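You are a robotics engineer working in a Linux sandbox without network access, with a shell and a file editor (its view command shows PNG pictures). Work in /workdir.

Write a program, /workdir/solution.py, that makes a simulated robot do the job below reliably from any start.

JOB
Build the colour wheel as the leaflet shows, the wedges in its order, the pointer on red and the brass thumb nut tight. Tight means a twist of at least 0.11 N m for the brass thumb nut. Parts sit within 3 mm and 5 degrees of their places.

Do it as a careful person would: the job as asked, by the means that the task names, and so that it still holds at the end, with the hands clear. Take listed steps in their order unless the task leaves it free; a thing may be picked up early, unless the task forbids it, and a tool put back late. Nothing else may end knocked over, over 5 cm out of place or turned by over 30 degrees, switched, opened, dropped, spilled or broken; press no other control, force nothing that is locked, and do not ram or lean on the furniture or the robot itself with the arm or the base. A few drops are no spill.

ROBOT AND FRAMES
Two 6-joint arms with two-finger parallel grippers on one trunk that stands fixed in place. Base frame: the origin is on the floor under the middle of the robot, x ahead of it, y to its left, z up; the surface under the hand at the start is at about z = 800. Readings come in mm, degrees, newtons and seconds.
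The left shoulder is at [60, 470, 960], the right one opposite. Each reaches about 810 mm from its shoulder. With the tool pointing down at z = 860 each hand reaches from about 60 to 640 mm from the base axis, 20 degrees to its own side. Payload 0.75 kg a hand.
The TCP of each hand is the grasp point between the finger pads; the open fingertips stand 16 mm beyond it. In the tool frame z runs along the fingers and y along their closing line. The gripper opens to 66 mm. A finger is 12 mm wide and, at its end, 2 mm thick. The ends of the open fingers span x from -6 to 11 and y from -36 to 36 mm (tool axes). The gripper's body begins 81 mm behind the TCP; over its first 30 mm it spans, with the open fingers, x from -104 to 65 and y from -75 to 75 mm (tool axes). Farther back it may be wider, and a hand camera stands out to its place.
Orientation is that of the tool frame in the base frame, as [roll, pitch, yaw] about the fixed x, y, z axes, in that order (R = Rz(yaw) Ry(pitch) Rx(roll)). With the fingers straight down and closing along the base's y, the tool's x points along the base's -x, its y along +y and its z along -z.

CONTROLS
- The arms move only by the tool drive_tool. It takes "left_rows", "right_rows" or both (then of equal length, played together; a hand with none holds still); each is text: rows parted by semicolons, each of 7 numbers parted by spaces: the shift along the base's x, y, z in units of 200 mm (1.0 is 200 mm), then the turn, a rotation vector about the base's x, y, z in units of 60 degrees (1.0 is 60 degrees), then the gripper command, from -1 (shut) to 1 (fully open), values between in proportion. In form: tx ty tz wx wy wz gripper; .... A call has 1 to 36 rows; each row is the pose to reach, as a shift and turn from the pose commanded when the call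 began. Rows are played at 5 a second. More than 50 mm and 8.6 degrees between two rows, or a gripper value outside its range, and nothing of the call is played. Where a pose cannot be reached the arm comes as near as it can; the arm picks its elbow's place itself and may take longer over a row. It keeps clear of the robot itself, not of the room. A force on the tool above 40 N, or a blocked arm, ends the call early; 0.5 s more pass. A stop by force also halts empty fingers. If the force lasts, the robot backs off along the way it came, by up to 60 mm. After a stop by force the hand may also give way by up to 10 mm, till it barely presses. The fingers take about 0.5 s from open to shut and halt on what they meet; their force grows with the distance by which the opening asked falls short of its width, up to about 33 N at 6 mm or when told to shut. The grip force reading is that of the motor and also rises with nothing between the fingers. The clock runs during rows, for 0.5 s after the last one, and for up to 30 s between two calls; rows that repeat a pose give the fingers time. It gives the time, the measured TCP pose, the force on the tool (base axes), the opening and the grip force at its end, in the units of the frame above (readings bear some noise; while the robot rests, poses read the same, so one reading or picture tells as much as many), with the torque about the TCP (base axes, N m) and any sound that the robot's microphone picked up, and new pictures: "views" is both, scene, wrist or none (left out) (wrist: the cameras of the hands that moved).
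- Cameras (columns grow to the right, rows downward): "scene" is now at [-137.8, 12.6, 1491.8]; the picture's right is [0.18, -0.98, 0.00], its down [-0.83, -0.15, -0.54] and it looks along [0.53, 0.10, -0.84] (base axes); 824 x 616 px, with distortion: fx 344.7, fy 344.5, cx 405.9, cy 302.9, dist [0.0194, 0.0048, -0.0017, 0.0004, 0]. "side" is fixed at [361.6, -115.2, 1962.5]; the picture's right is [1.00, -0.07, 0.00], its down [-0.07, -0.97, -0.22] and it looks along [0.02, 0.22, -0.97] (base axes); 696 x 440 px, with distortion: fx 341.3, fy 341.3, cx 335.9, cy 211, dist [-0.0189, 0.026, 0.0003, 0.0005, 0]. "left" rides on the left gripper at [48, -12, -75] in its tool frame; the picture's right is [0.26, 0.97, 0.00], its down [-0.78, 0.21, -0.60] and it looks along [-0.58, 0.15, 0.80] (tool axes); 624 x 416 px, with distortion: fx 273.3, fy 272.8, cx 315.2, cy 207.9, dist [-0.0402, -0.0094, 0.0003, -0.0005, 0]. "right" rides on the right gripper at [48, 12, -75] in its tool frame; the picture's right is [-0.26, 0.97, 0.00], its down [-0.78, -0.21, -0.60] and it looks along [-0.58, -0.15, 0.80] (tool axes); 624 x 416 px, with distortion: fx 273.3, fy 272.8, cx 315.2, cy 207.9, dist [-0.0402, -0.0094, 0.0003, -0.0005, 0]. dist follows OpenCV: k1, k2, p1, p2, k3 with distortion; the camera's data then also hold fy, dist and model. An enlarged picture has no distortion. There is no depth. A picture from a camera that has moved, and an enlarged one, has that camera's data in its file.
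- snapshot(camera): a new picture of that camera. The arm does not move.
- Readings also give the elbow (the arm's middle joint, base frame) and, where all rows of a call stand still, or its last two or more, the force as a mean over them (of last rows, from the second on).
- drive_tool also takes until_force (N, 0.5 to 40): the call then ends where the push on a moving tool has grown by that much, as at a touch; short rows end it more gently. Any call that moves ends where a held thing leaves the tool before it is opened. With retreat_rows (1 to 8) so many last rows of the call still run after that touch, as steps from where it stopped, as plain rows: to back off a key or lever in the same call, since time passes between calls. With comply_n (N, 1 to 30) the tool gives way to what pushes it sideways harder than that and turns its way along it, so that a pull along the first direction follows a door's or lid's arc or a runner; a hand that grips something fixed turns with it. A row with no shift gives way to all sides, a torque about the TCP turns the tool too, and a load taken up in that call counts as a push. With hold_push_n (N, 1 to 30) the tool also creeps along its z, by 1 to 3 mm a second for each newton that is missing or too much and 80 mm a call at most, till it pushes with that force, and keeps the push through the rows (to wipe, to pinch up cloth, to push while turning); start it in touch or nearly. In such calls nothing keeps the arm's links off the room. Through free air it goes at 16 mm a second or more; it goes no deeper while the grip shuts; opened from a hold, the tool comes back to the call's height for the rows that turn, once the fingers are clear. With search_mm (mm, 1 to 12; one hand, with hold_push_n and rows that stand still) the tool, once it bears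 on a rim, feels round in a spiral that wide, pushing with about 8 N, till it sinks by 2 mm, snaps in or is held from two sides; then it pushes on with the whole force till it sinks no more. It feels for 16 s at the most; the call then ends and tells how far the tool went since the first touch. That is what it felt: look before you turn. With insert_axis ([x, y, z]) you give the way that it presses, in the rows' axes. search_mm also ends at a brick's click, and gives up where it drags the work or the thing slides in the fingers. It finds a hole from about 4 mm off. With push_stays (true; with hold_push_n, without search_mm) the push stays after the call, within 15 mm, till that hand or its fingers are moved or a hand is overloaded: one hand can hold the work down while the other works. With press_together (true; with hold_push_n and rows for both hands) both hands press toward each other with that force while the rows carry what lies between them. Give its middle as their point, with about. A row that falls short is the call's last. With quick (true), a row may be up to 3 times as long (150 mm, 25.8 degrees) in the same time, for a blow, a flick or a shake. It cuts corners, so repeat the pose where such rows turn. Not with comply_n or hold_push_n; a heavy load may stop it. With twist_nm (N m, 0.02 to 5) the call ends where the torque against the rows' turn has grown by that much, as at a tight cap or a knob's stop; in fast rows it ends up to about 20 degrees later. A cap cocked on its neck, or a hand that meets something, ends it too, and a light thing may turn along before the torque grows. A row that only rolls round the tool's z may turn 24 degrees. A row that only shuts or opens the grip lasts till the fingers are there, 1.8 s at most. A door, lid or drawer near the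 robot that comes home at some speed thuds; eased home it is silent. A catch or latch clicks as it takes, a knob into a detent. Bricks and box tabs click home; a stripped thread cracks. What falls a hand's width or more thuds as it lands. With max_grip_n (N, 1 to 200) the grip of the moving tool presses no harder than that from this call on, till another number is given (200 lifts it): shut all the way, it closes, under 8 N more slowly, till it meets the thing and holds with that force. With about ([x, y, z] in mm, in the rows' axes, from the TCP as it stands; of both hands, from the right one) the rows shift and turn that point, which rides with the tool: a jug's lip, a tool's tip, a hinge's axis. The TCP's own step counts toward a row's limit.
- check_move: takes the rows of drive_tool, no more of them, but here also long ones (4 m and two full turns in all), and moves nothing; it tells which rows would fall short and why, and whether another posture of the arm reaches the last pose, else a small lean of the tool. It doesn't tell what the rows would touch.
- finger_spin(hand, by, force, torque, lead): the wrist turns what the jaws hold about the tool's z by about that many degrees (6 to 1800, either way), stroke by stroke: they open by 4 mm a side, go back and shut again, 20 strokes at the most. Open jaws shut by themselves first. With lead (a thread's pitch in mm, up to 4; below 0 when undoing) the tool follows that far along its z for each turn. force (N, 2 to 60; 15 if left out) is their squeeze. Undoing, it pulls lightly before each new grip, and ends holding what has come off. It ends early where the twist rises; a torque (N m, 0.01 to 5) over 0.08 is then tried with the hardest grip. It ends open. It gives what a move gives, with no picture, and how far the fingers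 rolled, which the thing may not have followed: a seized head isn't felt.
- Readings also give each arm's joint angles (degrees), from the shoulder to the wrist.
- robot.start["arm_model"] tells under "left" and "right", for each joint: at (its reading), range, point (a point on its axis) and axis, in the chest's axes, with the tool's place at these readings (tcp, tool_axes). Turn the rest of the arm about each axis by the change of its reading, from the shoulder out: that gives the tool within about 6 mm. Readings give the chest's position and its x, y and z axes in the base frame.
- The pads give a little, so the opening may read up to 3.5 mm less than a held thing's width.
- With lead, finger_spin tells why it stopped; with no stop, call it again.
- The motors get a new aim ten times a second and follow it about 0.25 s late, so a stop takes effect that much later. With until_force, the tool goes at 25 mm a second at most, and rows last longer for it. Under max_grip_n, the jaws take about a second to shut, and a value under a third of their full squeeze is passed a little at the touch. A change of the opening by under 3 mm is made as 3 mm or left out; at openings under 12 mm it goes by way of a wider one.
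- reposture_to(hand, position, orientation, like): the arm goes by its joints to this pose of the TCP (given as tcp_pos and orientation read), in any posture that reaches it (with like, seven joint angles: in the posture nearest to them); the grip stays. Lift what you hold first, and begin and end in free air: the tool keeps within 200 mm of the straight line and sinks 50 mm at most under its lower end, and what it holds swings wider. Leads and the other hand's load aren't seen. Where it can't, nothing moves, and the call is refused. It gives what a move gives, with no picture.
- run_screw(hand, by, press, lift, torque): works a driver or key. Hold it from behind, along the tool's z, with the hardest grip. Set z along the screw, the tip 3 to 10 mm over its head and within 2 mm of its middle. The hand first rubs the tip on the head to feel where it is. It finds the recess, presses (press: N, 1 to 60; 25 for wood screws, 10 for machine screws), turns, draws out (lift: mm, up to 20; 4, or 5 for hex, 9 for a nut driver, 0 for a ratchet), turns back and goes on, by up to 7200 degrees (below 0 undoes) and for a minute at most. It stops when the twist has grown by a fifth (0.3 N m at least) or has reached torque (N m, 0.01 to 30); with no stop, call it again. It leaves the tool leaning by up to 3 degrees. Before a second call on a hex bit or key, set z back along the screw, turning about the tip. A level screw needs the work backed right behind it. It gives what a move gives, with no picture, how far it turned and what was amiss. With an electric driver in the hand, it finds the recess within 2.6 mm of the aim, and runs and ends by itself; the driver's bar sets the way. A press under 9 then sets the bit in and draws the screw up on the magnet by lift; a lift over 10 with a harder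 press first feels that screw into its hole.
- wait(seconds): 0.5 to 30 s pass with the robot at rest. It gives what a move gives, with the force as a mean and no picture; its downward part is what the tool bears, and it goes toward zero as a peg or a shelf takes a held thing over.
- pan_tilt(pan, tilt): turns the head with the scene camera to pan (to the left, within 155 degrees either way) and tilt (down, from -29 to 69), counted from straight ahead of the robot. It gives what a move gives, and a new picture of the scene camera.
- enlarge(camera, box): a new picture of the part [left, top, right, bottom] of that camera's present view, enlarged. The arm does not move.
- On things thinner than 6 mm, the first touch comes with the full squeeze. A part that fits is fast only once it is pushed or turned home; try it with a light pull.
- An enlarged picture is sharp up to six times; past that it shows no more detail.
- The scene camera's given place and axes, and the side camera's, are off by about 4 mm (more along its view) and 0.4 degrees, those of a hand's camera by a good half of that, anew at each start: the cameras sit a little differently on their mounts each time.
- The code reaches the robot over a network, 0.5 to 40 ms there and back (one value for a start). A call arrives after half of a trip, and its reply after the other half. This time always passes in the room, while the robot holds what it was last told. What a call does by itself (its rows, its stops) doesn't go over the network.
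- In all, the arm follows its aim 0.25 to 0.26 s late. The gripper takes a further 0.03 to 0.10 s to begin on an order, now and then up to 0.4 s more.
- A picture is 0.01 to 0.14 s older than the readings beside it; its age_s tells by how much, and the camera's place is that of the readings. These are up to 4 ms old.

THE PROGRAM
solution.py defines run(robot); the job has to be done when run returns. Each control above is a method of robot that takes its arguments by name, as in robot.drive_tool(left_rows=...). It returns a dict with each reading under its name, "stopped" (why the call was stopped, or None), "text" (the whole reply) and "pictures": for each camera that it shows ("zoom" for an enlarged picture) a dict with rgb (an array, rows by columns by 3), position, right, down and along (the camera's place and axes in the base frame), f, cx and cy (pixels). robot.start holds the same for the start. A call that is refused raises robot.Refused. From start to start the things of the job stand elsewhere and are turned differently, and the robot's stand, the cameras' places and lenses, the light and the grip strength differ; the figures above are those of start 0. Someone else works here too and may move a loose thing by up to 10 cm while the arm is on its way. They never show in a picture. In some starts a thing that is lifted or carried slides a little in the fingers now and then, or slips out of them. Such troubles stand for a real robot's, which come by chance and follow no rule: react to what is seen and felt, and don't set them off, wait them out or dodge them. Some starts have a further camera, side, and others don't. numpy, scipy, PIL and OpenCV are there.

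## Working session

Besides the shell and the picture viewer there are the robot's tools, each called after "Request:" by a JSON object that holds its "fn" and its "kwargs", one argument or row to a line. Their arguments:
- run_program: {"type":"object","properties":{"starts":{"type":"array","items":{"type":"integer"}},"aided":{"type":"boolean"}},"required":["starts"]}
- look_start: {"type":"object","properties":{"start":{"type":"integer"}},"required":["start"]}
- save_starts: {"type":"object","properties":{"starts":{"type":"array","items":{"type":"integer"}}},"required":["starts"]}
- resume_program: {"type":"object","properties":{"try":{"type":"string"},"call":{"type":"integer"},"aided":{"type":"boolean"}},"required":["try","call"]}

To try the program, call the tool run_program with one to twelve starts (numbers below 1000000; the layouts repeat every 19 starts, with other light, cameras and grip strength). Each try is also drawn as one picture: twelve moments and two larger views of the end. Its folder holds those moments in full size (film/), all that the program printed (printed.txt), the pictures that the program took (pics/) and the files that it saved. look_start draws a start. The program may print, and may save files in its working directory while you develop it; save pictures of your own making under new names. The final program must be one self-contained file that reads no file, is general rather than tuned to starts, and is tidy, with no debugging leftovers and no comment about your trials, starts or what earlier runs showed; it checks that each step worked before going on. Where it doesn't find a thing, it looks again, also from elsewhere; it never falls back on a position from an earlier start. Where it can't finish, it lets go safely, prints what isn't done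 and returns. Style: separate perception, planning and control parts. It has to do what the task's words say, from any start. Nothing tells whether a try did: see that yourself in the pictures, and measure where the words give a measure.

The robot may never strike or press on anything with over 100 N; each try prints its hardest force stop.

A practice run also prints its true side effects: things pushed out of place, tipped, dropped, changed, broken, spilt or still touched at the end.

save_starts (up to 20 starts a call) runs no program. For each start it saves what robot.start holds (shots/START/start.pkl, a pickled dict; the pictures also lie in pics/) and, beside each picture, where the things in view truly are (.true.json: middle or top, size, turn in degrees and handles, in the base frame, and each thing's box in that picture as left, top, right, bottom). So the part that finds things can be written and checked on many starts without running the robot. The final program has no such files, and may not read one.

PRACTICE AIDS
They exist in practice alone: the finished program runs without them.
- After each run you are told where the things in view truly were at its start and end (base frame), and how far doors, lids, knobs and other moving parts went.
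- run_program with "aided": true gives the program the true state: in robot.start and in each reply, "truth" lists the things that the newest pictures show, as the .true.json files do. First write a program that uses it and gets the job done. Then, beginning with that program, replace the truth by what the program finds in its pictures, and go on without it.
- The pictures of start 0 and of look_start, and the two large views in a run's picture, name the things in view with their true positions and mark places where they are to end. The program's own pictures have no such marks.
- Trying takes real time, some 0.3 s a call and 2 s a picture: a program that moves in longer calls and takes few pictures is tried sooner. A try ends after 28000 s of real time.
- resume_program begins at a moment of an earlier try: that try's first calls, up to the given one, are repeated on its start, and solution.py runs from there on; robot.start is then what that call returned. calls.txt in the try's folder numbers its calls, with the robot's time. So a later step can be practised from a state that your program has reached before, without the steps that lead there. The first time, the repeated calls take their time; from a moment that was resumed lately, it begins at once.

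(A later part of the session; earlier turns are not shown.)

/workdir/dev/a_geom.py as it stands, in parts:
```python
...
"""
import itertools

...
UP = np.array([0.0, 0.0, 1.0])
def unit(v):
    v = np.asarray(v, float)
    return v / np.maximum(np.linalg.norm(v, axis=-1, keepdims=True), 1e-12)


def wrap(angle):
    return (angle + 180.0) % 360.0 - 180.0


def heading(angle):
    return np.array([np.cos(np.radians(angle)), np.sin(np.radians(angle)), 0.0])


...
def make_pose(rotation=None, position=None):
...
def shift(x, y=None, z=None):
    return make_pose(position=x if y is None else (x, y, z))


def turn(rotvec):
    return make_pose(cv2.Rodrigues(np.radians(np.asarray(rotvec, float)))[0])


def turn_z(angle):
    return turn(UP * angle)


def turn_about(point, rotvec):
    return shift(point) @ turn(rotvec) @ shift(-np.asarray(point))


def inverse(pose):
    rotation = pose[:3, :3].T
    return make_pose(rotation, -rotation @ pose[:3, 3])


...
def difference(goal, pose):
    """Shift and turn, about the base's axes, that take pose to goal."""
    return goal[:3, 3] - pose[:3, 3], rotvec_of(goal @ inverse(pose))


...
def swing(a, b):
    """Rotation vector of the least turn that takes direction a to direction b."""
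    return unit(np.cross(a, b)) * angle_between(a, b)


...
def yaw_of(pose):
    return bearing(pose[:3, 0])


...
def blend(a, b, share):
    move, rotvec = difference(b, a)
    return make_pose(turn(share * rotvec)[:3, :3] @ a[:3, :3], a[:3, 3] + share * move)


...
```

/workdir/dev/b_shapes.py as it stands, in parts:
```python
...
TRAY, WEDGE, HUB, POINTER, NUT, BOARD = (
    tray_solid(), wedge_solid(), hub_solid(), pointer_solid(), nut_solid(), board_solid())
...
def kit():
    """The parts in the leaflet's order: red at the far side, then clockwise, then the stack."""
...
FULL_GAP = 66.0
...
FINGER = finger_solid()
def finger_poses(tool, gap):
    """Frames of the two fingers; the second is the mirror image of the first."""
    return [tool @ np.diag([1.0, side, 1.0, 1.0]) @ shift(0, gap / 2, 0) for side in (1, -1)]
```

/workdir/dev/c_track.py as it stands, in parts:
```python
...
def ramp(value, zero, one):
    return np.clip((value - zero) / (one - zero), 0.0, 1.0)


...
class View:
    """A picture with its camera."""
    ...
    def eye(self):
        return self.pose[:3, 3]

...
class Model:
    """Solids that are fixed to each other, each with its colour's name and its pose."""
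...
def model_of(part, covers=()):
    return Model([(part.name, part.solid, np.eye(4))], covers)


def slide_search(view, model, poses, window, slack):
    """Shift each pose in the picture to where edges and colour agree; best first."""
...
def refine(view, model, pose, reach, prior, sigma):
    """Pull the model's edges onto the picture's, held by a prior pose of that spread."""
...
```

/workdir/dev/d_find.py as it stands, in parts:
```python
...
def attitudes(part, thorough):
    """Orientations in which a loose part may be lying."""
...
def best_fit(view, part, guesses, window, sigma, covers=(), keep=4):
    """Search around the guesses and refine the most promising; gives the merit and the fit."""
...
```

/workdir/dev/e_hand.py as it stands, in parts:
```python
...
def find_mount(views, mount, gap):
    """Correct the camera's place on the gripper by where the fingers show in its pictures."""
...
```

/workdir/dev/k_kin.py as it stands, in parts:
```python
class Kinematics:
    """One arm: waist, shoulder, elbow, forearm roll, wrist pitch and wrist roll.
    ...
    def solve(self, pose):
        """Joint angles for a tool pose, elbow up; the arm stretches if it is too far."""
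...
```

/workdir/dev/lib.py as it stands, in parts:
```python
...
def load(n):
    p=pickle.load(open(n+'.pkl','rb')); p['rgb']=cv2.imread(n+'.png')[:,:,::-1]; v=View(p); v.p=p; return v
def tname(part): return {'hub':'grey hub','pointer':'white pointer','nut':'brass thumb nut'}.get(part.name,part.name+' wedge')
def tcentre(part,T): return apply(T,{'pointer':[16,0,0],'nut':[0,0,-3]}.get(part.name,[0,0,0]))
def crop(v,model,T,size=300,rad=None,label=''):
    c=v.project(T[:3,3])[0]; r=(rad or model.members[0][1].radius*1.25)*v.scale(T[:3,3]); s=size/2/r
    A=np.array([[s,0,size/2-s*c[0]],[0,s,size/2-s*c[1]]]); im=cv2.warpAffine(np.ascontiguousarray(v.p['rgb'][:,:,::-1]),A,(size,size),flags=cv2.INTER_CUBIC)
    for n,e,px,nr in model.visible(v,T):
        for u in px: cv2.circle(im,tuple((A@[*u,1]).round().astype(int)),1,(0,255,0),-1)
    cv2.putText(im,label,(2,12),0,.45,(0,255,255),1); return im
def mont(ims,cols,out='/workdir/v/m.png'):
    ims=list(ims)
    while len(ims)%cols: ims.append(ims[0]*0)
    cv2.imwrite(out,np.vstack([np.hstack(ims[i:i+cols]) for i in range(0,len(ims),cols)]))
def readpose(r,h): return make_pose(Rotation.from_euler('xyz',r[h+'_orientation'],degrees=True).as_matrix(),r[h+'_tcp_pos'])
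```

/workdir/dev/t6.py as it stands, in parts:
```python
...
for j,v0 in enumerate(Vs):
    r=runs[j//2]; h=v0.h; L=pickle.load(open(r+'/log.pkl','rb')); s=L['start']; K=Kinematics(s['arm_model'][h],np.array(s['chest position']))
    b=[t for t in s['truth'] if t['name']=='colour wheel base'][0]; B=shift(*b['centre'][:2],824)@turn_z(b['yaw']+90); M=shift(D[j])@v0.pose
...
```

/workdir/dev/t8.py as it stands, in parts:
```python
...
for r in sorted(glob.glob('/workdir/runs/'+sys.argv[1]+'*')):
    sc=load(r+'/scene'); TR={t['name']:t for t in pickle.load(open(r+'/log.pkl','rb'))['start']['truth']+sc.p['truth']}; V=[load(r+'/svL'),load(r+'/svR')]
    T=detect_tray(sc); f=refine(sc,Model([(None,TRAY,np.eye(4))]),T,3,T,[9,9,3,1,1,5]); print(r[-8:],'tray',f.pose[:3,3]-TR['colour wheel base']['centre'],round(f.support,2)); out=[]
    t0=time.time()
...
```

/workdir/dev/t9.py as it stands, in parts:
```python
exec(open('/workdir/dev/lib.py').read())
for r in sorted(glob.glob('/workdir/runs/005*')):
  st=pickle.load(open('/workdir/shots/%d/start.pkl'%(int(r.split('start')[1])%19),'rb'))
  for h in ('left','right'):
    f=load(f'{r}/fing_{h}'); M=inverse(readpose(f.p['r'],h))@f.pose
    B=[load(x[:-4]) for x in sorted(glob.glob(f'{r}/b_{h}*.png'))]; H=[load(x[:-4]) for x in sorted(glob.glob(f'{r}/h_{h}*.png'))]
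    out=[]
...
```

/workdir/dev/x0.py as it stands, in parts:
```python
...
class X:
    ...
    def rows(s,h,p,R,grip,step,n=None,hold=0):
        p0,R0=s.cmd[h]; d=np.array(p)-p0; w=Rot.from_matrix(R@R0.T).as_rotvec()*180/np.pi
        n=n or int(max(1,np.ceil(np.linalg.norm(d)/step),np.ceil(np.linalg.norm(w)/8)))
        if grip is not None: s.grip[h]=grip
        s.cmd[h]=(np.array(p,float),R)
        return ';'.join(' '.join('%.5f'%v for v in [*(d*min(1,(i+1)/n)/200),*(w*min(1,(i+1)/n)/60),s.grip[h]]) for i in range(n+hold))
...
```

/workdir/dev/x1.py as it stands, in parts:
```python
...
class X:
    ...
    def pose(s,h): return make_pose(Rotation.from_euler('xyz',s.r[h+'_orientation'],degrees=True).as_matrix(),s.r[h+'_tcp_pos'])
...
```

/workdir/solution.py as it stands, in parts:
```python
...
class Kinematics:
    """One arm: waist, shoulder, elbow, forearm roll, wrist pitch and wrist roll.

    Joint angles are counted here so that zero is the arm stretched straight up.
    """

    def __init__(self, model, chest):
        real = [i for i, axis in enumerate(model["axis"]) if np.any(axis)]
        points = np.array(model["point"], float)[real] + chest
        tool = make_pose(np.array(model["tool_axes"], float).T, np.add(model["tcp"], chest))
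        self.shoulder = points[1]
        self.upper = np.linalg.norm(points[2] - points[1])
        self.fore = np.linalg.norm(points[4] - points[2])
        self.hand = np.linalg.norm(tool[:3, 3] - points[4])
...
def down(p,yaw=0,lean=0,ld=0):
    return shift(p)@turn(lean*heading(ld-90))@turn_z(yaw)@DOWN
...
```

```bash
cd /workdir/dev; cat > t10.py <<'EOF'
exec(open('/workdir/dev/lib.py').read())
ims=[]; P={tname(p).replace(' ','_'):p for p in kit()}; DATA=[]
for r in sorted(glob.glob('/workdir/runs/005*')):
  L=pickle.load(open(r+'/log.pkl','rb')); sc=load(r+'/scene'); TR={t['name']:t for t in L['start']['truth']+sc.p['truth']}; b=TR['colour wheel base']; B=shift(*b['centre'][:2],824)@turn_z(b['yaw']+90)
  for h in ('left','right'):
    K=Kinematics(L['start']['arm_model'][h],np.array(L['start']['chest position']))
    f=load(f'{r}/fing_{h}'); M,_=find_mount([f],inverse(readpose(f.p['r'],h))@f.pose,66)
    dR,dp=np.eye(4),np.zeros(3)
    def mk(x):
        v=load(x[:-4]); Tr=readpose(v.p['r'],h); T=make_pose((dR@Tr)[:3,:3],Tr[:3,3]+dp); v.pose=T@M; v.covers=[(FINGER,p) for p in finger_poses(T,66)]; return v,Tr,T
    for i,x in enumerate(sorted(glob.glob(f'{r}/b_{h}*.png'))):
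        v,Tr,T=mk(x); m=Model([(None,TRAY,np.eye(4))]); t0=time.time()
        gs=[turn_about(v.eye,[a,b_,c])@B for a in (0,) for b_ in (0,) for c in (-6,-3,0,3,6)]
        g=slide_search(v,m,gs,45,4)[0][1]; ft=refine(v,m,g,12,g,[30,30,30,8,8,8]); ft=refine(v,m,ft.pose,4,g,[30,30,30,8,8,8])
        Tt=B@inverse(ft.pose)@T; d,w=difference(Tt,Tr); print(r[-2:],h[0],'tray',i,'%.2f %d'%(ft.support,ft.count),d,w,'q',K.solve(Tr).round(),'%.1f'%(time.time()-t0)); DATA.append((r[-2:]+h,K,Tr,Tt,'tray'))
        if i==0: dR,dp=turn(w),d
    for x in sorted(glob.glob(f'{r}/h_{h}*.png')):
        v,Tr,T=mk(x); part=P[x.split(h+'_')[1][:-4]]; t=TR[tname(part)]; t0=time.time()
        yaw=t['yaw']+(90 if part.name=='pointer' else 0); c=np.array(t['centre'])-(16*heading(yaw) if part.name=='pointer' else 0)
        gs=[shift(c)@a for a in attitudes(part,False) if part.round or abs(wrap(yaw_of(a)-yaw))<12]
        me,ft=best_fit(v,part,gs,22,[30,30,8,12,12,12])
        dy=0 if part.round else wrap(yaw_of(ft.pose)-yaw)
        print('     ',part.name,'%.2f'%me,tcentre(part,ft.pose)-t['centre'],'dyaw %.1f'%dy,'tilt',swing(UP,ft.pose[:3,2])[:2].round(1),t['tilt'],'spread',ft.spread,'q',K.solve(Tr).round(),'%.1f'%(time.time()-t0))
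        ims.append(crop(v,model_of(part),ft.pose,200,label=r[-2:]+part.name))
mont(ims,9)
EOF
python3 t10.py
```

```text
19 l tray 0 0.99 337 [0.26 0.4  1.18] [ 0.68 -0.95  1.51] q [-48.  35.  70.  -1.  76.   0.] 0.1
19 l tray 1 0.99 306 [ 0.24 -0.83  1.94] [ 0.91 -0.89  1.59] q [-49.  47.  49.   0.  85. -70.] 0.1
19 l tray 2 0.97 310 [0.97 0.86 1.75] [ 0.43 -0.45  1.68] q [-48.  48.  47.  -1.  87.  70.] 0.1
19 l tray 3 0.95 380 [-0.35  1.33  0.98] [ 0.48 -0.76  1.68] q [-48.  21.  68.  -1.  87.   1.] 0.1
      nut 0.83 [ 2.78  0.33 -1.58] dyaw 0.0 tilt [-1.  50.2] 51 spread [0.73 0.19 1.8  8.55 1.01 7.38] q [-4. 37. 74. -1. 69.  1.] 0.2
      hub 0.93 [ 1.35 -0.15  1.01] dyaw 0.0 tilt [-0.2  0.5] 0 spread [ 0.18  0.14  0.49  0.76  0.62 10.83] q [-28.  36.  76.  -1.  68.   1.] 0.1
      orange 0.92 [ 0.94 -0.49  1.96] dyaw 0.3 tilt [-0.4 -1.7] 0 spread [0.21 0.2  0.62 0.84 1.42 0.36] q [-37.  23.  96.  -1.  62.  52.] 0.1
      yellow 0.95 [ 2.03 -0.41  0.99] dyaw 1.0 tilt [ 2.7 -0. ] 0 spread [0.2  0.18 0.53 1.71 0.88 0.42] q [  1.   3. 122.  -1.  57.  47.] 0.1
19 r tray 0 0.99 395 [-2.8   0.5   3.33] [ 2.1   0.57 -0.24] q [57. 60. 23.  1. 91. -0.] 0.1
19 r tray 1 0.99 241 [-2.22 -0.54  4.33] [ 1.86  1.01 -0.37] q [ 57.  62.  22.   1.  74. -70.] 0.1
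19 r tray 2 0.99 284 [-2.52  1.04  4.76] [ 1.78  0.15 -0.34] q [58. 61. 29. -0. 68. 70.] 0.1
19 r tray 3 0.92 421 [-3.67 -0.72  3.23] [ 2.21  0.47 -0.06] q [ 57.  53.  18.   1. 103.   0.] 0.1
      blue 0.91 [-2.86 -0.91  2.62] dyaw 1.3 tilt [2.1 1.9] 12 spread [0.22 0.21 0.57 1.66 1.45 0.39] q [ 21.  22.  98.   1.  63. -73.] 0.1
      red 0.88 [-3.3  -0.3   0.62] dyaw -0.0 tilt [-1.8  0.8] 0 spread [0.22 0.26 0.73 2.41 0.85 0.41] q [33. 48. 55.  1. 77. 25.] 0.1
      pointer 0.84 [-3.29 -1.19  3.22] dyaw 1.0 tilt [4.3 2.3] 0 spread [0.31 0.14 0.8  1.53 1.44 0.21] q [37. 22. 98.  1. 62. 20.] 0.1
20 l tray 0 0.79 299 [-6.47 -9.48  2.2 ] [ 2.19 -5.23 -3.16] q [-52.  65.  23.  -1.  57.   1.] 0.1
20 l tray 1 0.79 190 [-10.56 -14.72   2.16] [ 3.02 -6.18 -1.96] q [-52.  53.  27.  -1.  63.   1.] 0.1
      nut 0.50 [ 5.09 -5.36 -3.39] dyaw 0.0 tilt [  -2.3 -137. ] 37 spread [1.28 0.32 1.94 8.15 1.34 8.71] q [-25.  64.  28.  -1.  70.   1.] 0.2
      hub 0.94 [-6.24 -3.96  2.86] dyaw 0.0 tilt [-0.4 -0.4] 0 spread [ 0.15  0.13  0.4   0.71  0.49 11.45] q [-35.  35.  80.  -1.  66.   0.] 0.1
      orange 0.93 [-4.93  0.14  2.4 ] dyaw 1.9 tilt [3.9 3.9] 0 spread [0.23 0.17 0.53 1.65 0.75 0.46] q [-50.  59.  35.  -0.  86. -47.] 0.1
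      yellow 0.79 [-2.22 -2.33  0.86] dyaw 0.8 tilt [-1.2 -0.6] 1 spread [0.4  0.18 0.62 1.02 0.78 0.44] q [-31.  67.  24.   0.  62. -48.] 0.1
20 r tray 0 0.97 369 [-0.94  3.24  1.31] [-0.57 -2.49  0.93] q [36. 43. 55.  1. 83. -0.] 0.1
20 r tray 1 0.94 282 [-2.3   3.04  0.49] [-0.52 -2.4   0.31] q [ 36.  65.  14.   1. 102. -70.] 0.1
20 r tray 2 0.95 282 [-1.88  4.99  0.85] [-0.92 -2.81  0.58] q [37. 64. 21. -0. 97. 70.] 0.1
20 r tray 3 0.95 407 [-3.2   3.29  1.  ] [-0.55 -2.98  0.46] q [36. 31. 53.  1. 91.  0.] 0.1
      blue 0.95 [-1.8   3.17  0.02] dyaw -0.7 tilt [ 0.7 -0.8] 0 spread [0.16 0.16 0.43 0.67 1.5  0.4 ] q [10. 24. 97. -0. 61. 62.] 0.1
      red 0.97 [0.05 3.66 0.85] dyaw 0.0 tilt [3.3 0.7] 0 spread [0.13 0.3  0.63 1.83 0.82 0.35] q [ 9. 51. 50.  0. 79. 54.] 0.1
      pointer 0.83 [1.06 5.95 3.51] dyaw 2.9 tilt [29.6 -2.6] 28 spread [0.29 0.15 1.09 1.06 1.36 0.22] q [-8. 44. 62.  1. 74.  6.] 0.1
31 l tray 0 0.85 288 [-2.85  1.65  2.84] [-1.54  0.59  2.29] q [-50.  62.  25.  -1.  90.   0.] 0.1
31 l tray 1 0.90 264 [-2.96  1.93  2.93] [-1.12  1.1   1.64] q [-51.  62.  23.   0.  75. -70.] 0.1
31 l tray 2 0.86 228 [-1.7   3.72  3.6 ] [-2.09  1.92  2.54] q [-51.  65.  17.  -1.  79.  70.] 0.1
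31 l tray 3 0.82 338 [-3.57  2.51  3.31] [-1.55  1.03  1.81] q [-51.  51.  22.  -1. 101.   1.] 0.1
      nut 0.55 [ 0.05 -2.42 -4.2 ] dyaw 0.0 tilt [ 6.7 18. ] 28 spread [ 0.73  0.42  1.85  4.    3.07 11.16] q [-29.  66.  23.  -1.  86.   0.] 0.2
      hub 0.82 [-0.97  4.85  0.89] dyaw 0.0 tilt [0.5 0.8] 0 spread [ 0.22  0.19  0.6   1.11  0.61 11.25] q [-13.  45.  60.  -1.  75.   1.] 0.1
      orange 0.94 [-3.83 -2.53  1.37] dyaw -1.2 tilt [-4.2  1.7] 0 spread [0.14 0.37 0.79 2.48 0.63 0.33] q [-48.  36.  76.   0.  68. -81.] 0.1
      yellow 0.94 [-1.1   2.31  1.58] dyaw -0.5 tilt [ 2.4 -1.1] 0 spread [0.18 0.22 0.56 1.52 1.5  0.45] q [-35.  27.  92.  -1.  63.  33.] 0.1
31 r tray 0 0.96 319 [ 4.04 -0.86 -1.42] [-2.33 -2.8   4.26] q [47. 54. 39.  1. 89. -1.] 0.1
31 r tray 1 0.95 280 [ 0.29  1.45 -0.34] [-2.34 -2.71  2.43] q [ 47.  64.  18.   1.  91. -70.] 0.1
31 r tray 2 0.95 303 [ 0.24  3.32 -0.19] [-2.8  -3.13  3.32] q [47. 63. 23. -0. 87. 70.] 0.1
31 r tray 3 0.97 411 [-0.09  2.83 -2.17] [-2.33 -3.26  2.39] q [47. 40. 40.  1. 96. -0.] 0.1
      blue 0.80 [ 6.3   0.74 -1.7 ] dyaw -0.9 tilt [-0.9 -2.1] 0 spread [0.23 0.19 0.5  1.67 1.81 0.38] q [ 13.  20. 101.   1.  61. -73.] 0.1
      pink 0.90 [ 4.37  1.24 -0.9 ] dyaw 0.1 tilt [0.6 6.4] 6 spread [0.26 0.17 0.63 1.53 0.79 0.39] q [27. 65. 24.  1. 88. 25.] 0.1
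      red 0.95 [ 1.85  3.85 -1.32] dyaw -1.9 tilt [ 2.9 -1.1] 0 spread [0.14 0.29 0.61 1.59 1.15 0.32] q [28. 23. 97. -1. 61. 86.] 0.1
      pointer 0.91 [ 4.99 -3.81  3.77] dyaw 0.2 tilt [1.2 7.9] 11 spread [0.14 0.38 0.81 1.26 1.1  0.22] q [ 17.  60.  38.   1.  86. -72.] 0.1
32 l tray 0 0.92 336 [ 0.53  3.92 -1.53] [ 2.93 -0.78 -0.66] q [-47.  61.  29.  -1.  78.   0.] 0.1
32 l tray 1 0.92 275 [-0.24  1.82 -2.58] [ 3.41 -1.09 -0.43] q [-48.  64.  23.   1.  64. -70.] 0.1
32 l tray 2 0.98 239 [-0.61  4.01 -3.04] [ 2.91 -0.38 -0.48] q [-47.  66.  18.  -1.  68.  70.] 0.1
32 l tray 3 0.94 374 [ 0.11  4.26 -1.42] [ 2.98 -0.68  0.04] q [-47.  50.  25.  -1.  89.   0.] 0.1
      nut 0.79 [ 4.66  3.3  -2.43] dyaw 0.0 tilt [-27.4  85.5] 90 spread [0.74 0.19 1.66 9.79 3.18 1.15] q [-18.  64.  28.  -1.  80.   1.] 0.2
      hub 0.95 [ 1.82  2.2  -1.94] dyaw 0.0 tilt [ 0.5 -0.9] 0 spread [ 0.17  0.12  0.43  0.76  0.53 10.36] q [-20.  37.  77.  -1.  68.   1.] 0.1
      orange 0.99 [-0.52 -0.01 -2.15] dyaw 1.1 tilt [0.7 0.6] 0 spread [0.2  0.19 0.54 1.05 1.39 0.45] q [-40.  38.  72.  -1.  71.  37.] 0.1
      yellow 0.99 [ 2.17  1.61 -0.77] dyaw -0.4 tilt [-0.2  2. ] 0 spread [0.13 0.16 0.48 0.62 1.25 0.36] q [-25.  59.  36.  -1.  86.  75.] 0.1
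32 r tray 0 0.95 365 [-2.1   2.2   3.34] [ 2.15 -0.43  1.7 ] q [43. 60. 25.  1. 93. -1.] 0.1
32 r tray 1 0.97 253 [-1.78  0.31  4.1 ] [ 2.14 -0.53  1.6 ] q [ 43.  67.  13.   1.  85. -70.] 0.1
32 r tray 2 0.96 301 [-1.73  1.95  4.69] [ 1.31 -0.51  1.5 ] q [44. 65. 21. -0. 78. 70.] 0.1
32 r tray 3 0.98 438 [-3.26  1.36  3.62] [ 1.97 -0.57  1.9 ] q [ 44.  52.  20.   1. 104.   0.] 0.1
      blue 0.96 [-1.21  0.55 -1.02] dyaw -0.1 tilt [-3.3 -7. ] 0 spread [0.24 0.39 0.59 3.39 1.61 0.58] q [19. 33. 82.  1. 66. 23.] 0.1
      red 0.81 [-1.77  3.63  1.57] dyaw 1.1 tilt [2.  1.6] 5 spread [0.32 0.25 0.74 1.91 1.94 0.36] q [26. 64. 28. -1. 67. 90.] 0.1
      pointer 0.95 [-2.97  2.47  4.5 ] dyaw 1.0 tilt [3.1 3.8] 0 spread [0.15 0.31 1.29 1.99 1.81 0.27] q [  8.  43.  64.   1.  75. -89.] 0.1
```

View /workdir/v/m.png

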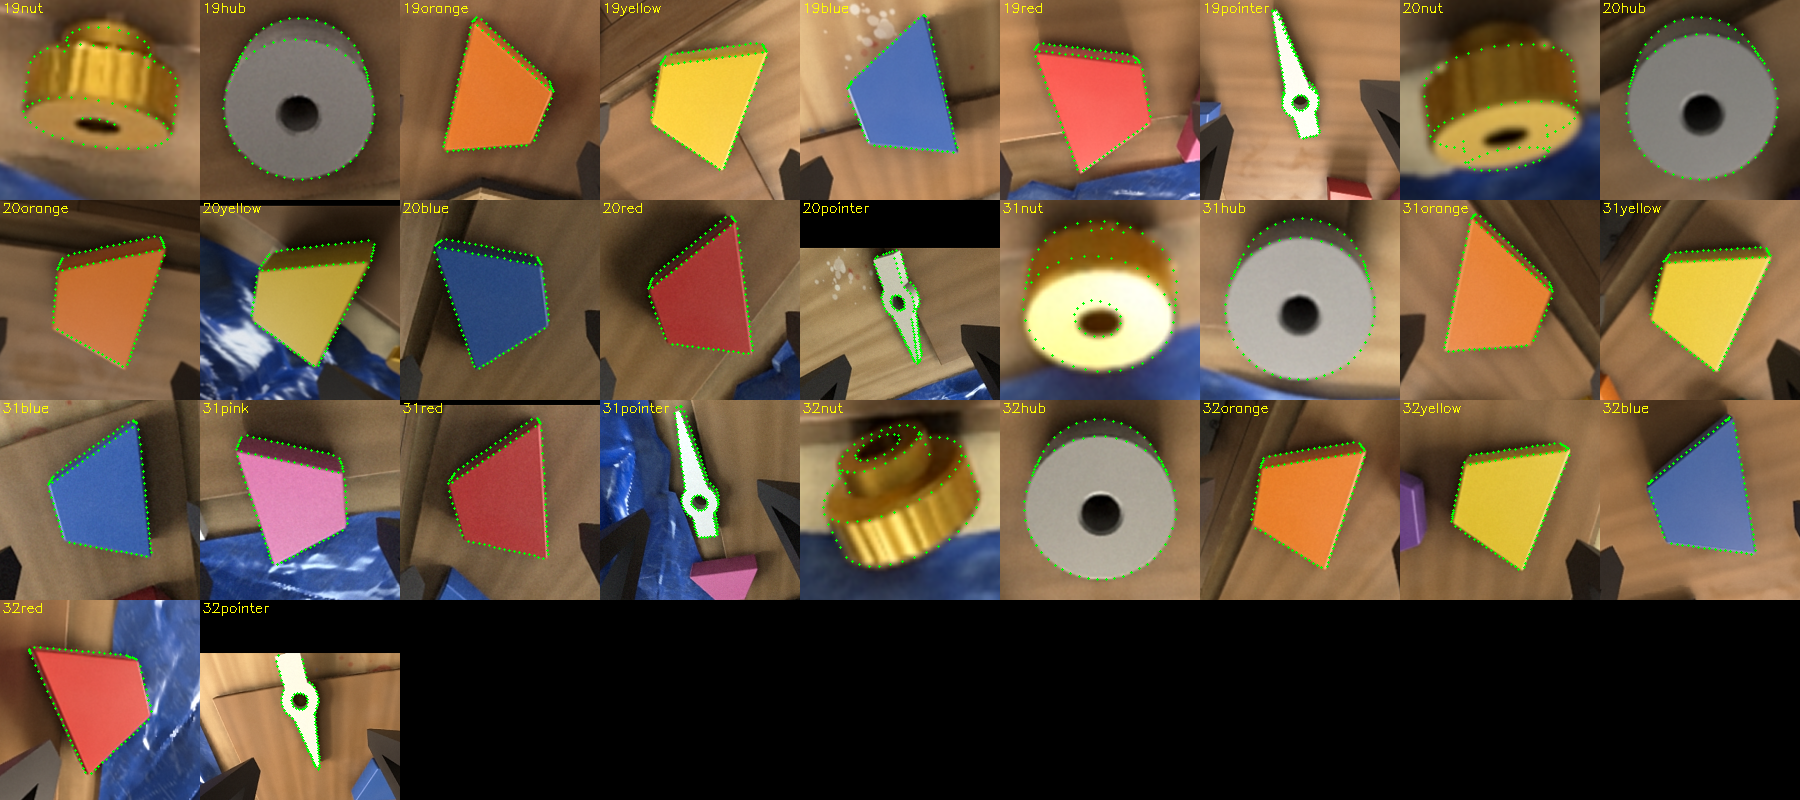

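```bash
cd /workdir/dev; cat > t11.py <<'EOF'
exec(open('/workdir/dev/lib.py').read())
for r in sorted(glob.glob('/workdir/runs/005*'))[:4]:
  L=pickle.load(open(r+'/log.pkl','rb'))
  for h in ('left','right'):
    K=Kinematics(L['start']['arm_model'][h],np.array(L['start']['chest position'])); prev=None; rows=[]
    for e in L['log']:
        if e['name']=='drive_tool' and h+'_rows' in e['k']:
            q=K.solve(readpose(e['r'],h)); a=K.solve(e['cmd'][h])
            if prev is not None: rows.append(np.r_[q,q-prev,a-q])
            prev=q
    R=np.array(rows); base=R[:,12:]
    print(r[-2:],h[0],end=' ')
    for j in range(6):
        for s in (-1,1):
            m=R[:,6+j]*s>2
            print('%d%s %.2f~%.2f'%(j,'-+'[s>0],np.median(base[m,j]) if m.any() else 0,np.std(base[m,j]) if m.any() else 0),end=' | ')
    print()
    if r[-2:]=='19':
        m=abs(R[:,7])>2; reach=305.8*np.sin(np.radians(R[:,1]))+300*np.sin(np.radians(R[:,1]+R[:,2])); print(np.c_[reach,np.sign(R[:,7]),R[:,13]][m].T)
print(L['start']['arm_model']['left']['range'],K.low,K.high)
p=load(r+'/svL'); s=load(r+'/scene'); print(p.pose-s.pose,p.p.keys(),p.image.shape)
print([e for e in L['log'] if e['name']=='drive_tool'][-1]['r']['text'])
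EOF
python3 t11.py
```

```text
19 l 0- -0.80~0.11 | 0+ -0.66~0.24 | 1- -1.02~0.18 | 1+ 0.92~0.15 | 2- -1.19~0.62 | 2+ 0.21~0.69 | 3- 0.00~0.00 | 3+ 0.00~0.00 | 4- -1.20~0.67 | 4+ 0.43~0.53 | 5- -1.09~0.75 | 5+ -0.32~0.26 | 
[[337.29 380.59 259.61 457.17 521.28 410.34 211.11]
 [  1.     1.    -1.     1.     1.    -1.    -1.  ]
 [  0.92   0.71  -0.76   1.14   0.91  -1.19  -1.02]]
19 r 0- 0.93~0.28 | 0+ 0.63~0.09 | 1- -1.33~0.77 | 1+ 1.53~0.60 | 2- -0.52~1.73 | 2+ 2.30~1.48 | 3- 0.00~0.00 | 3+ 0.00~0.00 | 4- -2.68~1.76 | 4+ -0.28~0.92 | 5- 0.40~0.56 | 5+ 0.88~0.58 | 
[[211.6  337.2  519.03 373.67 377.88 563.88 526.85 316.95 210.67]
 [ -1.     1.     1.    -1.    -1.     1.    -1.    -1.    -1.  ]
 [ -1.32   1.53   2.17  -1.35  -0.55   0.7   -2.97  -2.1   -1.12]]
20 l 0- -0.50~0.11 | 0+ -0.26~0.45 | 1- -1.70~0.97 | 1+ 1.08~0.75 | 2- -0.94~1.39 | 2+ 0.96~0.75 | 3- 0.00~0.00 | 3+ 0.00~0.00 | 4- -0.26~1.00 | 4+ -0.10~0.56 | 5- -0.02~0.00 | 5+ -0.58~0.17 | 
20 r 0- 0.41~0.22 | 0+ 0.43~0.18 | 1- -1.11~0.51 | 1+ 1.01~1.49 | 2- -1.29~2.42 | 2+ 0.33~1.38 | 3- 0.00~0.00 | 3+ 0.00~0.00 | 4- -0.22~0.58 | 4+ 0.81~1.73 | 5- 0.19~0.22 | 5+ 0.27~0.10 | 
31 l 0- -0.34~0.32 | 0+ -0.46~0.38 | 1- -1.51~0.69 | 1+ 1.38~0.96 | 2- -1.57~3.23 | 2+ 0.64~0.71 | 3- 0.00~0.00 | 3+ 0.00~0.00 | 4- -0.76~0.99 | 4+ 0.55~2.19 | 5- -0.34~0.41 | 5+ -0.21~0.43 | 
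31 r 0- 0.38~0.15 | 0+ 0.32~0.28 | 1- -2.35~0.86 | 1+ 0.93~1.44 | 2- 1.67~2.51 | 2+ 1.01~1.27 | 3- 0.00~0.00 | 3+ 0.00~0.00 | 4- -0.64~0.78 | 4+ -0.96~1.65 | 5- 0.22~0.41 | 5+ 0.66~0.42 | 
32 l 0- -0.74~0.17 | 0+ -0.41~0.36 | 1- -1.07~0.42 | 1+ 1.08~0.54 | 2- -2.05~4.56 | 2+ -0.25~1.89 | 3- 0.00~0.00 | 3+ 0.00~0.00 | 4- 0.88~1.23 | 4+ -0.26~2.68 | 5- -0.89~0.67 | 5+ -0.47~0.39 | 
32 r 0- 0.41~0.07 | 0+ 0.16~0.42 | 1- -1.04~1.11 | 1+ 0.21~1.62 | 2- 0.55~2.70 | 2+ 0.17~1.16 | 3- 0.00~0.00 | 3+ 0.00~0.00 | 4- -1.31~2.18 | 4+ -1.82~0.98 | 5- 0.37~0.30 | 5+ 0.48~0.44 | 
[[-175.0, 175.0], [-104.0, 70.0], [0.0, 0.0], [2.0, 178.0], [-175.0, 175.0], [-105.0, 126.0], [-175.0, 175.0]] [-175.    -92.77   -9.23 -175.   -105.   -175.  ] [175.    81.23 166.77 175.   126.   175.  ]
[[ 0.  0. -0.  0.]
 [ 0. -0.  0.  0.]
 [ 0.  0. -0.  0.]
 [ 0.  0.  0.  0.]] dict_keys(['position', 'right', 'down', 'along', 'f', 'cx', 'cy', 'age_s', 'truth', 'r', 'cmd', 'rgb']) (613, 824, 3)
clock: 61.5
left_tcp_pos: [259.2, 520.5, 1091.2]
left_orientation: [-179.0, -0.2, 179.9]
left_ft_force: [4.2, 2.3, 1.6]
left_torque: [-0.03, 0.02, -0.05]
left_finger_gap: 65.9
left_grip_force: 0.0
left_joint angles: [-15.1, -28.4, 0.0, 111.0, 0.9, 97.9, -15.2]
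left_elbow: [-27.0, 445.9, 1252.0]
right_tcp_pos: [262.8, -518.5, 1096.0]
right_orientation: [178.8, -0.4, -179.9]
right_ft_force: [7.1, -2.0, 6.3]
right_torque: [0.17, 0.23, -0.02]
right_finger_gap: 65.9
right_grip_force: 0.0
right_joint angles: [-14.5, -27.6, 0.0, 109.5, 1.1, 98.8, -14.4]
right_elbow: [-23.0, -448.0, 1252.9]
right joints allow a turn about the tool's z of: [190.0, -160.0]
chest position: [0.1, 0.1, 960.0]
chest axes: [[1.0, 0.0, 0.0], [0.0, 1.0, 0.0], [0.0, 0.0, 1.0]]
head pan, tilt: [0.1, 50.1]
```

```bash
cd /workdir/dev; cp k_kin.py k_kin_old.py; cat > k_kin.py <<'EOF'
# =============================================================================
# Planning: what an arm can reach
# =============================================================================

DOWN = make_pose(np.diag([-1.0, 1.0, -1.0]))


def lean_of(tools):
    """How far the fingers are from pointing straight down."""
    return np.degrees(np.arccos(np.clip(-tools[..., 2, 2], -1.0, 1.0)))


class Kinematics:
    """One arm: waist, shoulder, elbow, forearm roll, wrist pitch and wrist roll.

    Angles are counted so that zero is the arm stretched straight up. The motors' readings
    miss the tool's true pose by an error that turns with the waist.
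    """

    def __init__(self, model, chest):
        real = [i for i, axis in enumerate(model["axis"]) if np.any(axis)]
        points = np.array(model["point"], float)[real] + chest
        upper = points[2] - points[1]
        self.shoulder = points[1]
        self.upper = np.linalg.norm(upper)
        self.fore = np.linalg.norm(points[4] - points[2])
        self.hand = np.linalg.norm(np.add(model["tcp"], chest) - points[4])
        mirror = np.sign(model["axis"][0][2])
        ahead = heading(mirror * model["at"][0])
        crank = np.degrees(np.arctan2(upper @ ahead, upper[2])) - model["at"][1]
        limits = (np.array(model["range"], float)[real].T * [mirror, 1, 1, mirror, 1, mirror]
                  + [0, crank, -crank, 0, 0, 0])
        self.low, self.high = limits.min(axis=0), limits.max(axis=0)
        self.low[4] = 12.0
        self.turn_error, self.shift_error = np.eye(3), np.zeros(3)

    def forward(self, angles):
        pose = shift(self.shoulder)
        lengths = (0, self.upper, self.fore, 0, self.hand, 0)
        for angle, axis, length in zip(angles, (2, 1, 1, 2, 1, 2), lengths):
            pose = pose @ turn(np.eye(3)[axis] * angle) @ shift(0, 0, length)
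        return pose

    def wrist(self, poses):
        return poses[..., :3, 3] - self.hand * poses[..., :3, 2] - self.shoulder

    def solve(self, poses):
        """Joint angles for poses as the motors read them, elbow up."""
        x, y, z = np.moveaxis(self.wrist(poses), -1, 0)
        cosine = np.clip((x * x + y * y + z * z - self.upper ** 2 - self.fore ** 2)
                         / (2 * self.upper * self.fore), -1, 1)
        waist, elbow = np.arctan2(y, x), np.arccos(cosine)
        shoulder = (np.arctan2(np.hypot(x, y), z)
                    - np.arctan2(self.fore * np.sin(elbow), self.upper + self.fore * cosine))
        pitch = shoulder + elbow
        side = np.stack([-np.sin(waist), np.cos(waist), 0 * waist], axis=-1)
        along = np.stack([np.cos(waist) * np.sin(pitch), np.sin(waist) * np.sin(pitch),
                          np.cos(pitch)], axis=-1)
        r = np.stack([np.cross(side, along), side, along], axis=-2) @ poses[..., :3, :3]
        return np.degrees(np.stack(
            [waist, shoulder, elbow, np.arctan2(r[..., 1, 2], r[..., 0, 2]),
             np.arccos(np.clip(r[..., 2, 2], -1, 1)), np.arctan2(r[..., 2, 1], -r[..., 2, 0])], -1))

    def waist_axes(self, poses):
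        ahead = unit((poses[..., :3, 3] - self.shoulder) * [1, 1, 0])
        return np.stack([ahead, np.cross(UP, ahead), UP + 0 * ahead], axis=-1)

    def offset(self, poses, axes, turn_error, shift_error):
        moved = np.array(poses)
        moved[..., :3, :3] = axes @ turn_error @ np.swapaxes(axes, -1, -2) @ poses[..., :3, :3]
        moved[..., :3, 3] += axes @ shift_error
        return moved

    def as_read(self, poses):
        return self.offset(poses, self.waist_axes(poses), self.turn_error.T, -self.shift_error)

    def truly(self, read):
        pose = read
        for _ in range(3):
            pose = self.offset(read, self.waist_axes(pose), self.turn_error, self.shift_error)
        return pose

    def calibrate(self, read, pose):
        """Take it that the tool is at this pose when the motors read so."""
        axes = self.waist_axes(pose)
        self.turn_error = axes.T @ pose[:3, :3] @ read[:3, :3].T @ axes
        self.shift_error = axes.T @ (pose[:3, 3] - read[:3, 3])

    def spare_reach(self, poses):
        return self.upper + self.fore - np.linalg.norm(self.wrist(self.as_read(poses)), axis=-1)

    def strain(self, poses):
        """A cost for working at these poses: infinite where the arm cannot."""
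        spare, lean = self.spare_reach(poses), lean_of(poses)
        angles = self.solve(self.as_read(poses))
        room = np.minimum(angles - self.low, self.high - angles).min(axis=-1)
        cost = (lean / 30) ** 2 + 1.5 * ramp(spare, 35, 10) ** 2 + ramp(room, 25, 6) ** 2
        return np.where((spare > 10) & (room > 6) & (lean < 52), cost, np.inf)

    def within_reach(self, pose, spare=12.0):
        """The pose, leant back toward the shoulder as far as the arm needs."""
        axis = self.waist_axes(pose)[:, 1]
        for lean in np.arange(0.0, 60.0, 0.5):
            leant = turn_about(pose[:3, 3], -lean * axis) @ pose
            if self.spare_reach(leant) >= spare:
                break
        return leant
EOF
cat > q_arm.py <<'EOF'
# =============================================================================
# Control: one arm
# =============================================================================

class Trouble(Exception):
    """A step did not go as planned."""


class Arm:
    """Moves one soft arm accurately, and looks through its camera."""

    LEAST_STEP = np.array([0.03, 0.03, 0.06, 0.12, 0.12, 0.15])

    def __init__(self, robot, name):
        self.robot, self.name = robot, name
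        start = robot.start
        self.kin = Kinematics(start["arm_model"][name], np.array(start["chest position"]))
        self.note(start)
        self.given_mount = inverse(self.read) @ View(start["pictures"][name]).pose
        self.mount = self.given_mount
        self.aim, self.aim_known = self.read, False
        self.grip = 1.0
        self.lag = np.array([[-0.12, -2.2, -0.9, -0.25, -0.25, -0.25],
                             [0.12, -0.2, 0.15, 0.25, 0.25, 0.25]])

    def note(self, reply):
        turned = Rotation.from_euler("xyz", reply[self.name + "_orientation"], degrees=True)
        self.read = make_pose(turned.as_matrix(), reply[self.name + "_tcp_pos"])
        self.gap = reply[self.name + "_finger_gap"]
        self.reply = reply

    @property
    def tool(self):
        return self.kin.truly(self.read)

    def look(self, at=None, radius=0.0):
        """A picture of the hand's camera, enlarged around a point if one is given."""
        if at is None:
            picture = self.robot.snapshot(camera=self.name)["pictures"][self.name]
        else:
            self.lens.pose = self.tool @ self.mount
            picture = self.robot.enlarge(camera=self.name, box=self.lens.box(at, radius))["pictures"]["zoom"]
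        view = View(picture)
        view.read = view.pose @ inverse(self.given_mount)
        self.place_camera(view)
        if at is None:
            self.lens = copy.copy(view)
        return view

    def place_camera(self, view):
        view.tool = self.kin.truly(view.read)
        view.pose = view.tool @ self.mount
        view.covers = [(FINGER, pose) for pose in finger_poses(view.tool, self.gap)]

    def resync(self):
        """Give the motors an absolute aim, since rows only ever count from the last one."""
        aim = self.kin.forward(self.kin.solve(self.read) + self.lag.mean(axis=0))
        euler = Rotation.from_matrix(aim[:3, :3]).as_euler("xyz", degrees=True)
        self.note(self.robot.reposture_to(hand=self.name, position=aim[:3, 3].tolist(),
                                          orientation=euler.tolist()))
        self.aim, self.aim_known = aim, True

    def play(self, aims, **options):
        """Send aims as rows, in as many calls as they need."""
        rows, last = [], self.aim
        for aim in aims:
            move, rotvec = difference(aim, last)
            count = int(max(np.linalg.norm(move) / 48, np.linalg.norm(rotvec) / 8.4)) + 1
            rows += [blend(last, aim, (i + 1) / count) for i in range(count)]
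            last = aim
        for first in range(0, len(rows), 36):
            batch = rows[first:first + 36]
            text = ";".join(" ".join(f"{v:.6f}" for v in (*move / 200, *rotvec / 60, self.grip))
                            for move, rotvec in (difference(row, self.aim) for row in batch))
            self.note(self.robot.drive_tool(**{self.name + "_rows": text}, **options))
            self.aim = batch[-1]
            stopped = self.reply["stopped"] or any("out of reach" in key for key in self.reply)
            if stopped:
                self.lose_aim()
                raise Trouble(f"the {self.name} arm stopped early: {stopped}")

    def lose_aim(self):
        self.aim = self.kin.forward(self.kin.solve(self.read) + self.lag.mean(axis=0))
        self.aim_known = False

    def follow(self, path, free=True, rest=1):
        """Take the tool through poses, each joint aimed ahead by its friction and its load."""
        start, aim = self.kin.solve(self.read), self.kin.solve(self.aim)
        at, way, aims = start.copy(), np.full(6, -1), []
        for angles in self.kin.solve(self.kin.as_read(np.array(path))):
            moves = np.abs(angles - at) > self.LEAST_STEP
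            way = np.where(moves, angles > at, way)
            lag = self.lag[way, np.arange(6)]
            if not aims:
                aims.append(np.where(moves, aim + 0.9 * (at + lag - aim), aim))
            at, aim = np.where(moves, angles, at), np.where(moves, angles + lag, aim)
            aims.append(aim)
        self.play([self.kin.forward(angles) for angles in aims + [aim] * rest])
        if free and self.aim_known:
            reached = self.kin.solve(self.read)
            for joint in np.flatnonzero((way >= 0) & (np.abs(reached - start) > self.LEAST_STEP)):
                miss = aim[joint] - reached[joint] - self.lag[way[joint], joint]
                self.lag[way[joint], joint] += np.clip(0.6 * miss, -0.4, 0.4)

    def line(self, goal, step=8.0, free=True):
        """Go straight to the goal, so many millimetres a row."""
        move, rotvec = difference(goal, self.tool)
        count = int(max(np.linalg.norm(move), 3 * np.linalg.norm(rotvec)) / step) + 1
        shares = [*((np.arange(count - 1) + 1) / count), 1 - 0.3 / count, 1.0]
        self.follow([blend(self.tool, goal, share) for share in shares], free)

    def set_gap(self, gap):
        self.grip = float(np.clip(2 * gap / FULL_GAP - 1, -1, 1))
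        self.play([self.aim] * 2)
EOF
sed -i 's/^import itertools/import copy\nimport itertools/' a_geom.py
cat > x2.py <<'EOF'
np.set_printoptions(precision=2,suppress=True,linewidth=220)
def run(robot):
    rng=np.random.default_rng(1)
    for h,sg in (('right',-1),('left',1)):
        a=Arm(robot,h); a.resync(); print('sync',a.kin.solve(a.aim)-a.kin.solve(a.read))
        a.line(shift(260,sg*520,1090)@DOWN,40)
    for h,sg in (('right',-1),('left',1)):
        a=Arm(robot,h); a.resync()
        for p in ([330,sg*200,930],[450,sg*40,930]):
            G=a.kin.within_reach(shift(p)@turn_z(30)@DOWN,15); a.line(G,35); out=[]
            for i in range(7):
                G=a.kin.within_reach(shift(rng.normal(size=3)*[2,2,0]+[0,0,-20 if i==0 else 0])@G,14) if i%3==0 else G
                a.line(G,6); d,w=difference(G,a.tool); out.append(('|' if i%3==0 else '')+'%.1f,%.1f,%.1f'%tuple(d)+' (%.1f)'%np.linalg.norm(w))
            print(h[0],*out); print('   ',a.lag.round(2).tolist())
        a.line(shift(260,sg*520,1090)@DOWN,40)
EOF
cat a_geom.py b_shapes.py c_track.py k_kin.py q_arm.py x2.py > ../solution.py
```

```text
(no output)
```

Request:
{"fn": "run_program", "kwargs": {
  "starts": [6,7]
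}}

```text
start 6: the program ran to its end; ended at 70 s after 40 calls; force stops 0; side effects: none; picture: runs/007_start6/film.png
truly, at the start (base frame, mm): colour wheel base middle [366.0, 20.0, 843.0], turned -90.0 degrees; red wedge middle [334.0, -206.0, 820.0], turned -90.0 degrees; orange wedge middle [283.0, 168.0, 820.0], turned -100.0 degrees; yellow wedge middle [354.0, 302.0, 820.0], turned -8.0 degrees; green wedge middle [289.0, -130.0, 820.0], turned 166.0 degrees; teal wedge middle [418.0, 175.0, 820.0], turned 0.0 degrees; blue wedge middle [302.0, -307.0, 820.0], turned -5.0 degrees; purple wedge middle [274.0, 308.0, 820.0], turned -18.0 degrees; pink wedge middle [416.0, -128.0, 820.0], turned 170.0 degrees; grey hub middle [439.0, 411.0, 823.0], turned -25.0 degrees; white pointer middle [446.0, -237.0, 814.0], turned 28.0 degrees; brass thumb nut middle [327.0, 405.0, 817.0], turned 81.0 degrees; colour wheel work board middle [366.0, 20.0, 804.0], turned -90.0 degrees
truly, at the end (base frame, mm): colour wheel base middle [366.0, 20.0, 843.0], turned -90.0 degrees; red wedge middle [334.0, -206.0, 820.0], turned -90.0 degrees; orange wedge middle [283.0, 168.0, 820.0], turned -100.0 degrees; yellow wedge middle [354.0, 302.0, 820.0], turned -8.0 degrees; green wedge middle [289.0, -130.0, 820.0], turned 166.0 degrees; teal wedge middle [418.0, 175.0, 820.0], turned 0.0 degrees; blue wedge middle [302.0, -307.0, 820.0], turned -5.0 degrees; purple wedge middle [274.0, 308.0, 820.0], turned -18.0 degrees; pink wedge middle [416.0, -128.0, 820.0], turned 170.0 degrees; grey hub middle [439.0, 411.0, 823.0], turned -25.0 degrees; white pointer middle [446.0, -237.0, 814.0], turned 28.0 degrees; brass thumb nut middle [327.0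, 405.0, 817.0], turned 81.0 degrees
sync [ 0.   -1.2  -0.38 -0.    0.    0.  ]
sync [-0.   -1.16 -0.42  0.07  0.08  0.01]
r |-0.7,1.0,-0.1 (0.2) 0.3,0.0,-0.2 (0.2) 0.1,-0.2,-0.2 (0.2) |0.5,0.4,0.0 (0.2) 0.7,0.5,-0.1 (0.3) 1.0,1.2,0.5 (0.5) |-0.1,-0.1,-0.6 (0.3)
    [[-0.05, -2.14, -0.78, -0.25, -0.04, -0.08], [0.2, -0.12, -0.02, 0.16, 0.22, 0.24]]
r |1.2,-0.6,3.5 (0.7) 1.8,0.4,10.0 (0.9) 0.5,0.4,7.0 (0.6) |1.0,0.6,3.5 (0.6) 0.9,-1.3,-1.0 (0.3) -0.2,0.5,-0.2 (0.2) |-0.7,0.0,-0.4 (0.3)
    [[-0.13, -3.04, -0.48, -0.08, -0.1, -0.08], [0.17, -0.48, 0.05, 0.16, -0.19, 0.14]]
l |-0.5,-0.6,-1.1 (0.4) 1.3,0.7,0.7 (0.2) 0.6,1.8,-0.4 (0.0) |1.5,3.8,-1.9 (0.2) 1.5,1.2,-0.5 (0.5) 0.6,-0.7,1.5 (0.1) |0.2,-0.4,-0.9 (0.2)
    [[-0.22, -2.15, -0.74, -0.18, -0.18, -0.45], [0.06, -0.2, 0.42, 0.01, 0.19, 0.13]]
l |2.5,-1.3,10.0 (1.4) 2.0,-0.8,8.0 (0.8) 0.1,-0.3,1.1 (0.3) |1.3,0.5,0.7 (0.3) 1.0,0.7,0.7 (0.3) 0.2,0.7,0.2 (0.3) |0.3,0.4,-0.3 (0.3)
    [[-0.18, -2.87, -0.75, -0.18, -0.25, -0.14], [-0.03, -0.48, 0.4, 0.01, 0.18, 0.03]]

start 7: the program ran to its end; ended at 70 s after 40 calls; force stops 0; side effects: none; picture: runs/007_start7/film.png
truly, at the start (base frame, mm): colour wheel base middle [316.0, -80.0, 843.0], turned -90.0 degrees; red wedge middle [247.0, -321.0, 820.0], turned -16.0 degrees; orange wedge middle [266.0, 86.0, 820.0], turned -65.0 degrees; yellow wedge middle [445.0, 178.0, 821.0], turned -104.0 degrees; green wedge middle [271.0, -230.0, 820.0], turned 170.0 degrees; teal wedge middle [436.0, 76.0, 821.0], turned 166.0 degrees; blue wedge middle [277.0, -497.0, 817.0], turned -128.0 degrees; purple wedge middle [248.0, 172.0, 820.0], turned 2.0 degrees; pink wedge middle [366.0, -228.0, 820.0], turned 170.0 degrees; grey hub middle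 [411.0, 329.0, 821.0], turned 121.0 degrees; white pointer middle [357.0, -382.0, 814.0], turned -111.0 degrees; brass thumb nut middle [294.0, 335.0, 808.0], turned 112.0 degrees; colour wheel work board middle [316.0, -80.0, 804.0], turned -90.0 degrees
truly, at the end (base frame, mm): colour wheel base middle [316.0, -80.0, 843.0], turned -90.0 degrees; red wedge middle [247.0, -321.0, 820.0], turned -16.0 degrees; orange wedge middle [266.0, 86.0, 820.0], turned -65.0 degrees; yellow wedge middle [445.0, 178.0, 821.0], turned -104.0 degrees; green wedge middle [271.0, -230.0, 820.0], turned 170.0 degrees; teal wedge middle [436.0, 76.0, 821.0], turned 166.0 degrees; blue wedge middle [277.0, -497.0, 817.0], turned -128.0 degrees; purple wedge middle [248.0, 172.0, 820.0], turned 2.0 degrees; pink wedge middle [366.0, -228.0, 820.0], turned 170.0 degrees; grey hub middle [411.0, 329.0, 821.0], turned 121.0 degrees; white pointer middle [357.0, -382.0, 814.0], turned -111.0 degrees; brass thumb nut middle [294.0, 335.0, 808.0], turned 112.0 degrees
sync [ 0.   -1.2  -0.36  0.   -0.02 -0.  ]
sync [ 0.04 -1.24 -0.34 -0.1  -0.17  0.02]
r |-0.4,-0.3,-0.4 (0.4) -1.7,0.3,-1.1 (0.5) 0.5,0.5,0.1 (0.1) |0.6,-0.7,-0.1 (0.2) -1.3,0.3,-1.2 (0.2) -0.3,0.2,0.4 (0.2) |-0.1,0.2,0.1 (0.2)
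    [[0.03, -2.03, -0.79, -0.14, -0.16, -0.31], [0.07, -0.21, 0.09, 0.14, 0.26, -0.05]]
r |0.5,-0.8,1.0 (0.4) 1.1,0.3,8.3 (0.7) 0.8,0.5,7.0 (0.6) |1.1,2.4,4.0 (0.6) -1.5,-0.7,0.0 (0.3) -1.1,-0.3,2.7 (0.4) |0.7,-0.8,-0.1 (0.4)
    [[0.03, -2.66, -0.54, -0.14, 0.0, -0.3], [0.1, -0.57, -0.27, -0.01, -0.17, -0.05]]
l |0.4,-0.9,0.3 (0.3) -1.2,2.5,-0.4 (0.7) 1.8,-0.9,-0.3 (0.2) |-0.9,0.7,-0.5 (0.2) -0.7,0.6,-0.5 (0.2) -0.6,0.6,-0.6 (0.2) |-1.3,-0.4,-0.4 (0.3)
    [[-0.18, -2.0, -0.79, -0.25, -0.36, -0.15], [0.08, -0.22, 0.01, 0.25, 0.21, 0.24]]
l |1.5,0.3,8.9 (0.8) 0.7,-0.9,10.8 (1.0) -0.3,-0.1,5.1 (0.5) |0.5,-0.3,2.4 (0.5) 0.3,0.3,2.8 (0.4) 1.2,0.8,0.2 (0.3) |0.4,0.1,1.1 (0.2)
    [[-0.17, -3.01, -0.41, -0.06, -0.29, -0.16], [0.09, -0.55, 0.02, 0.2, -0.45, 0.05]]
```

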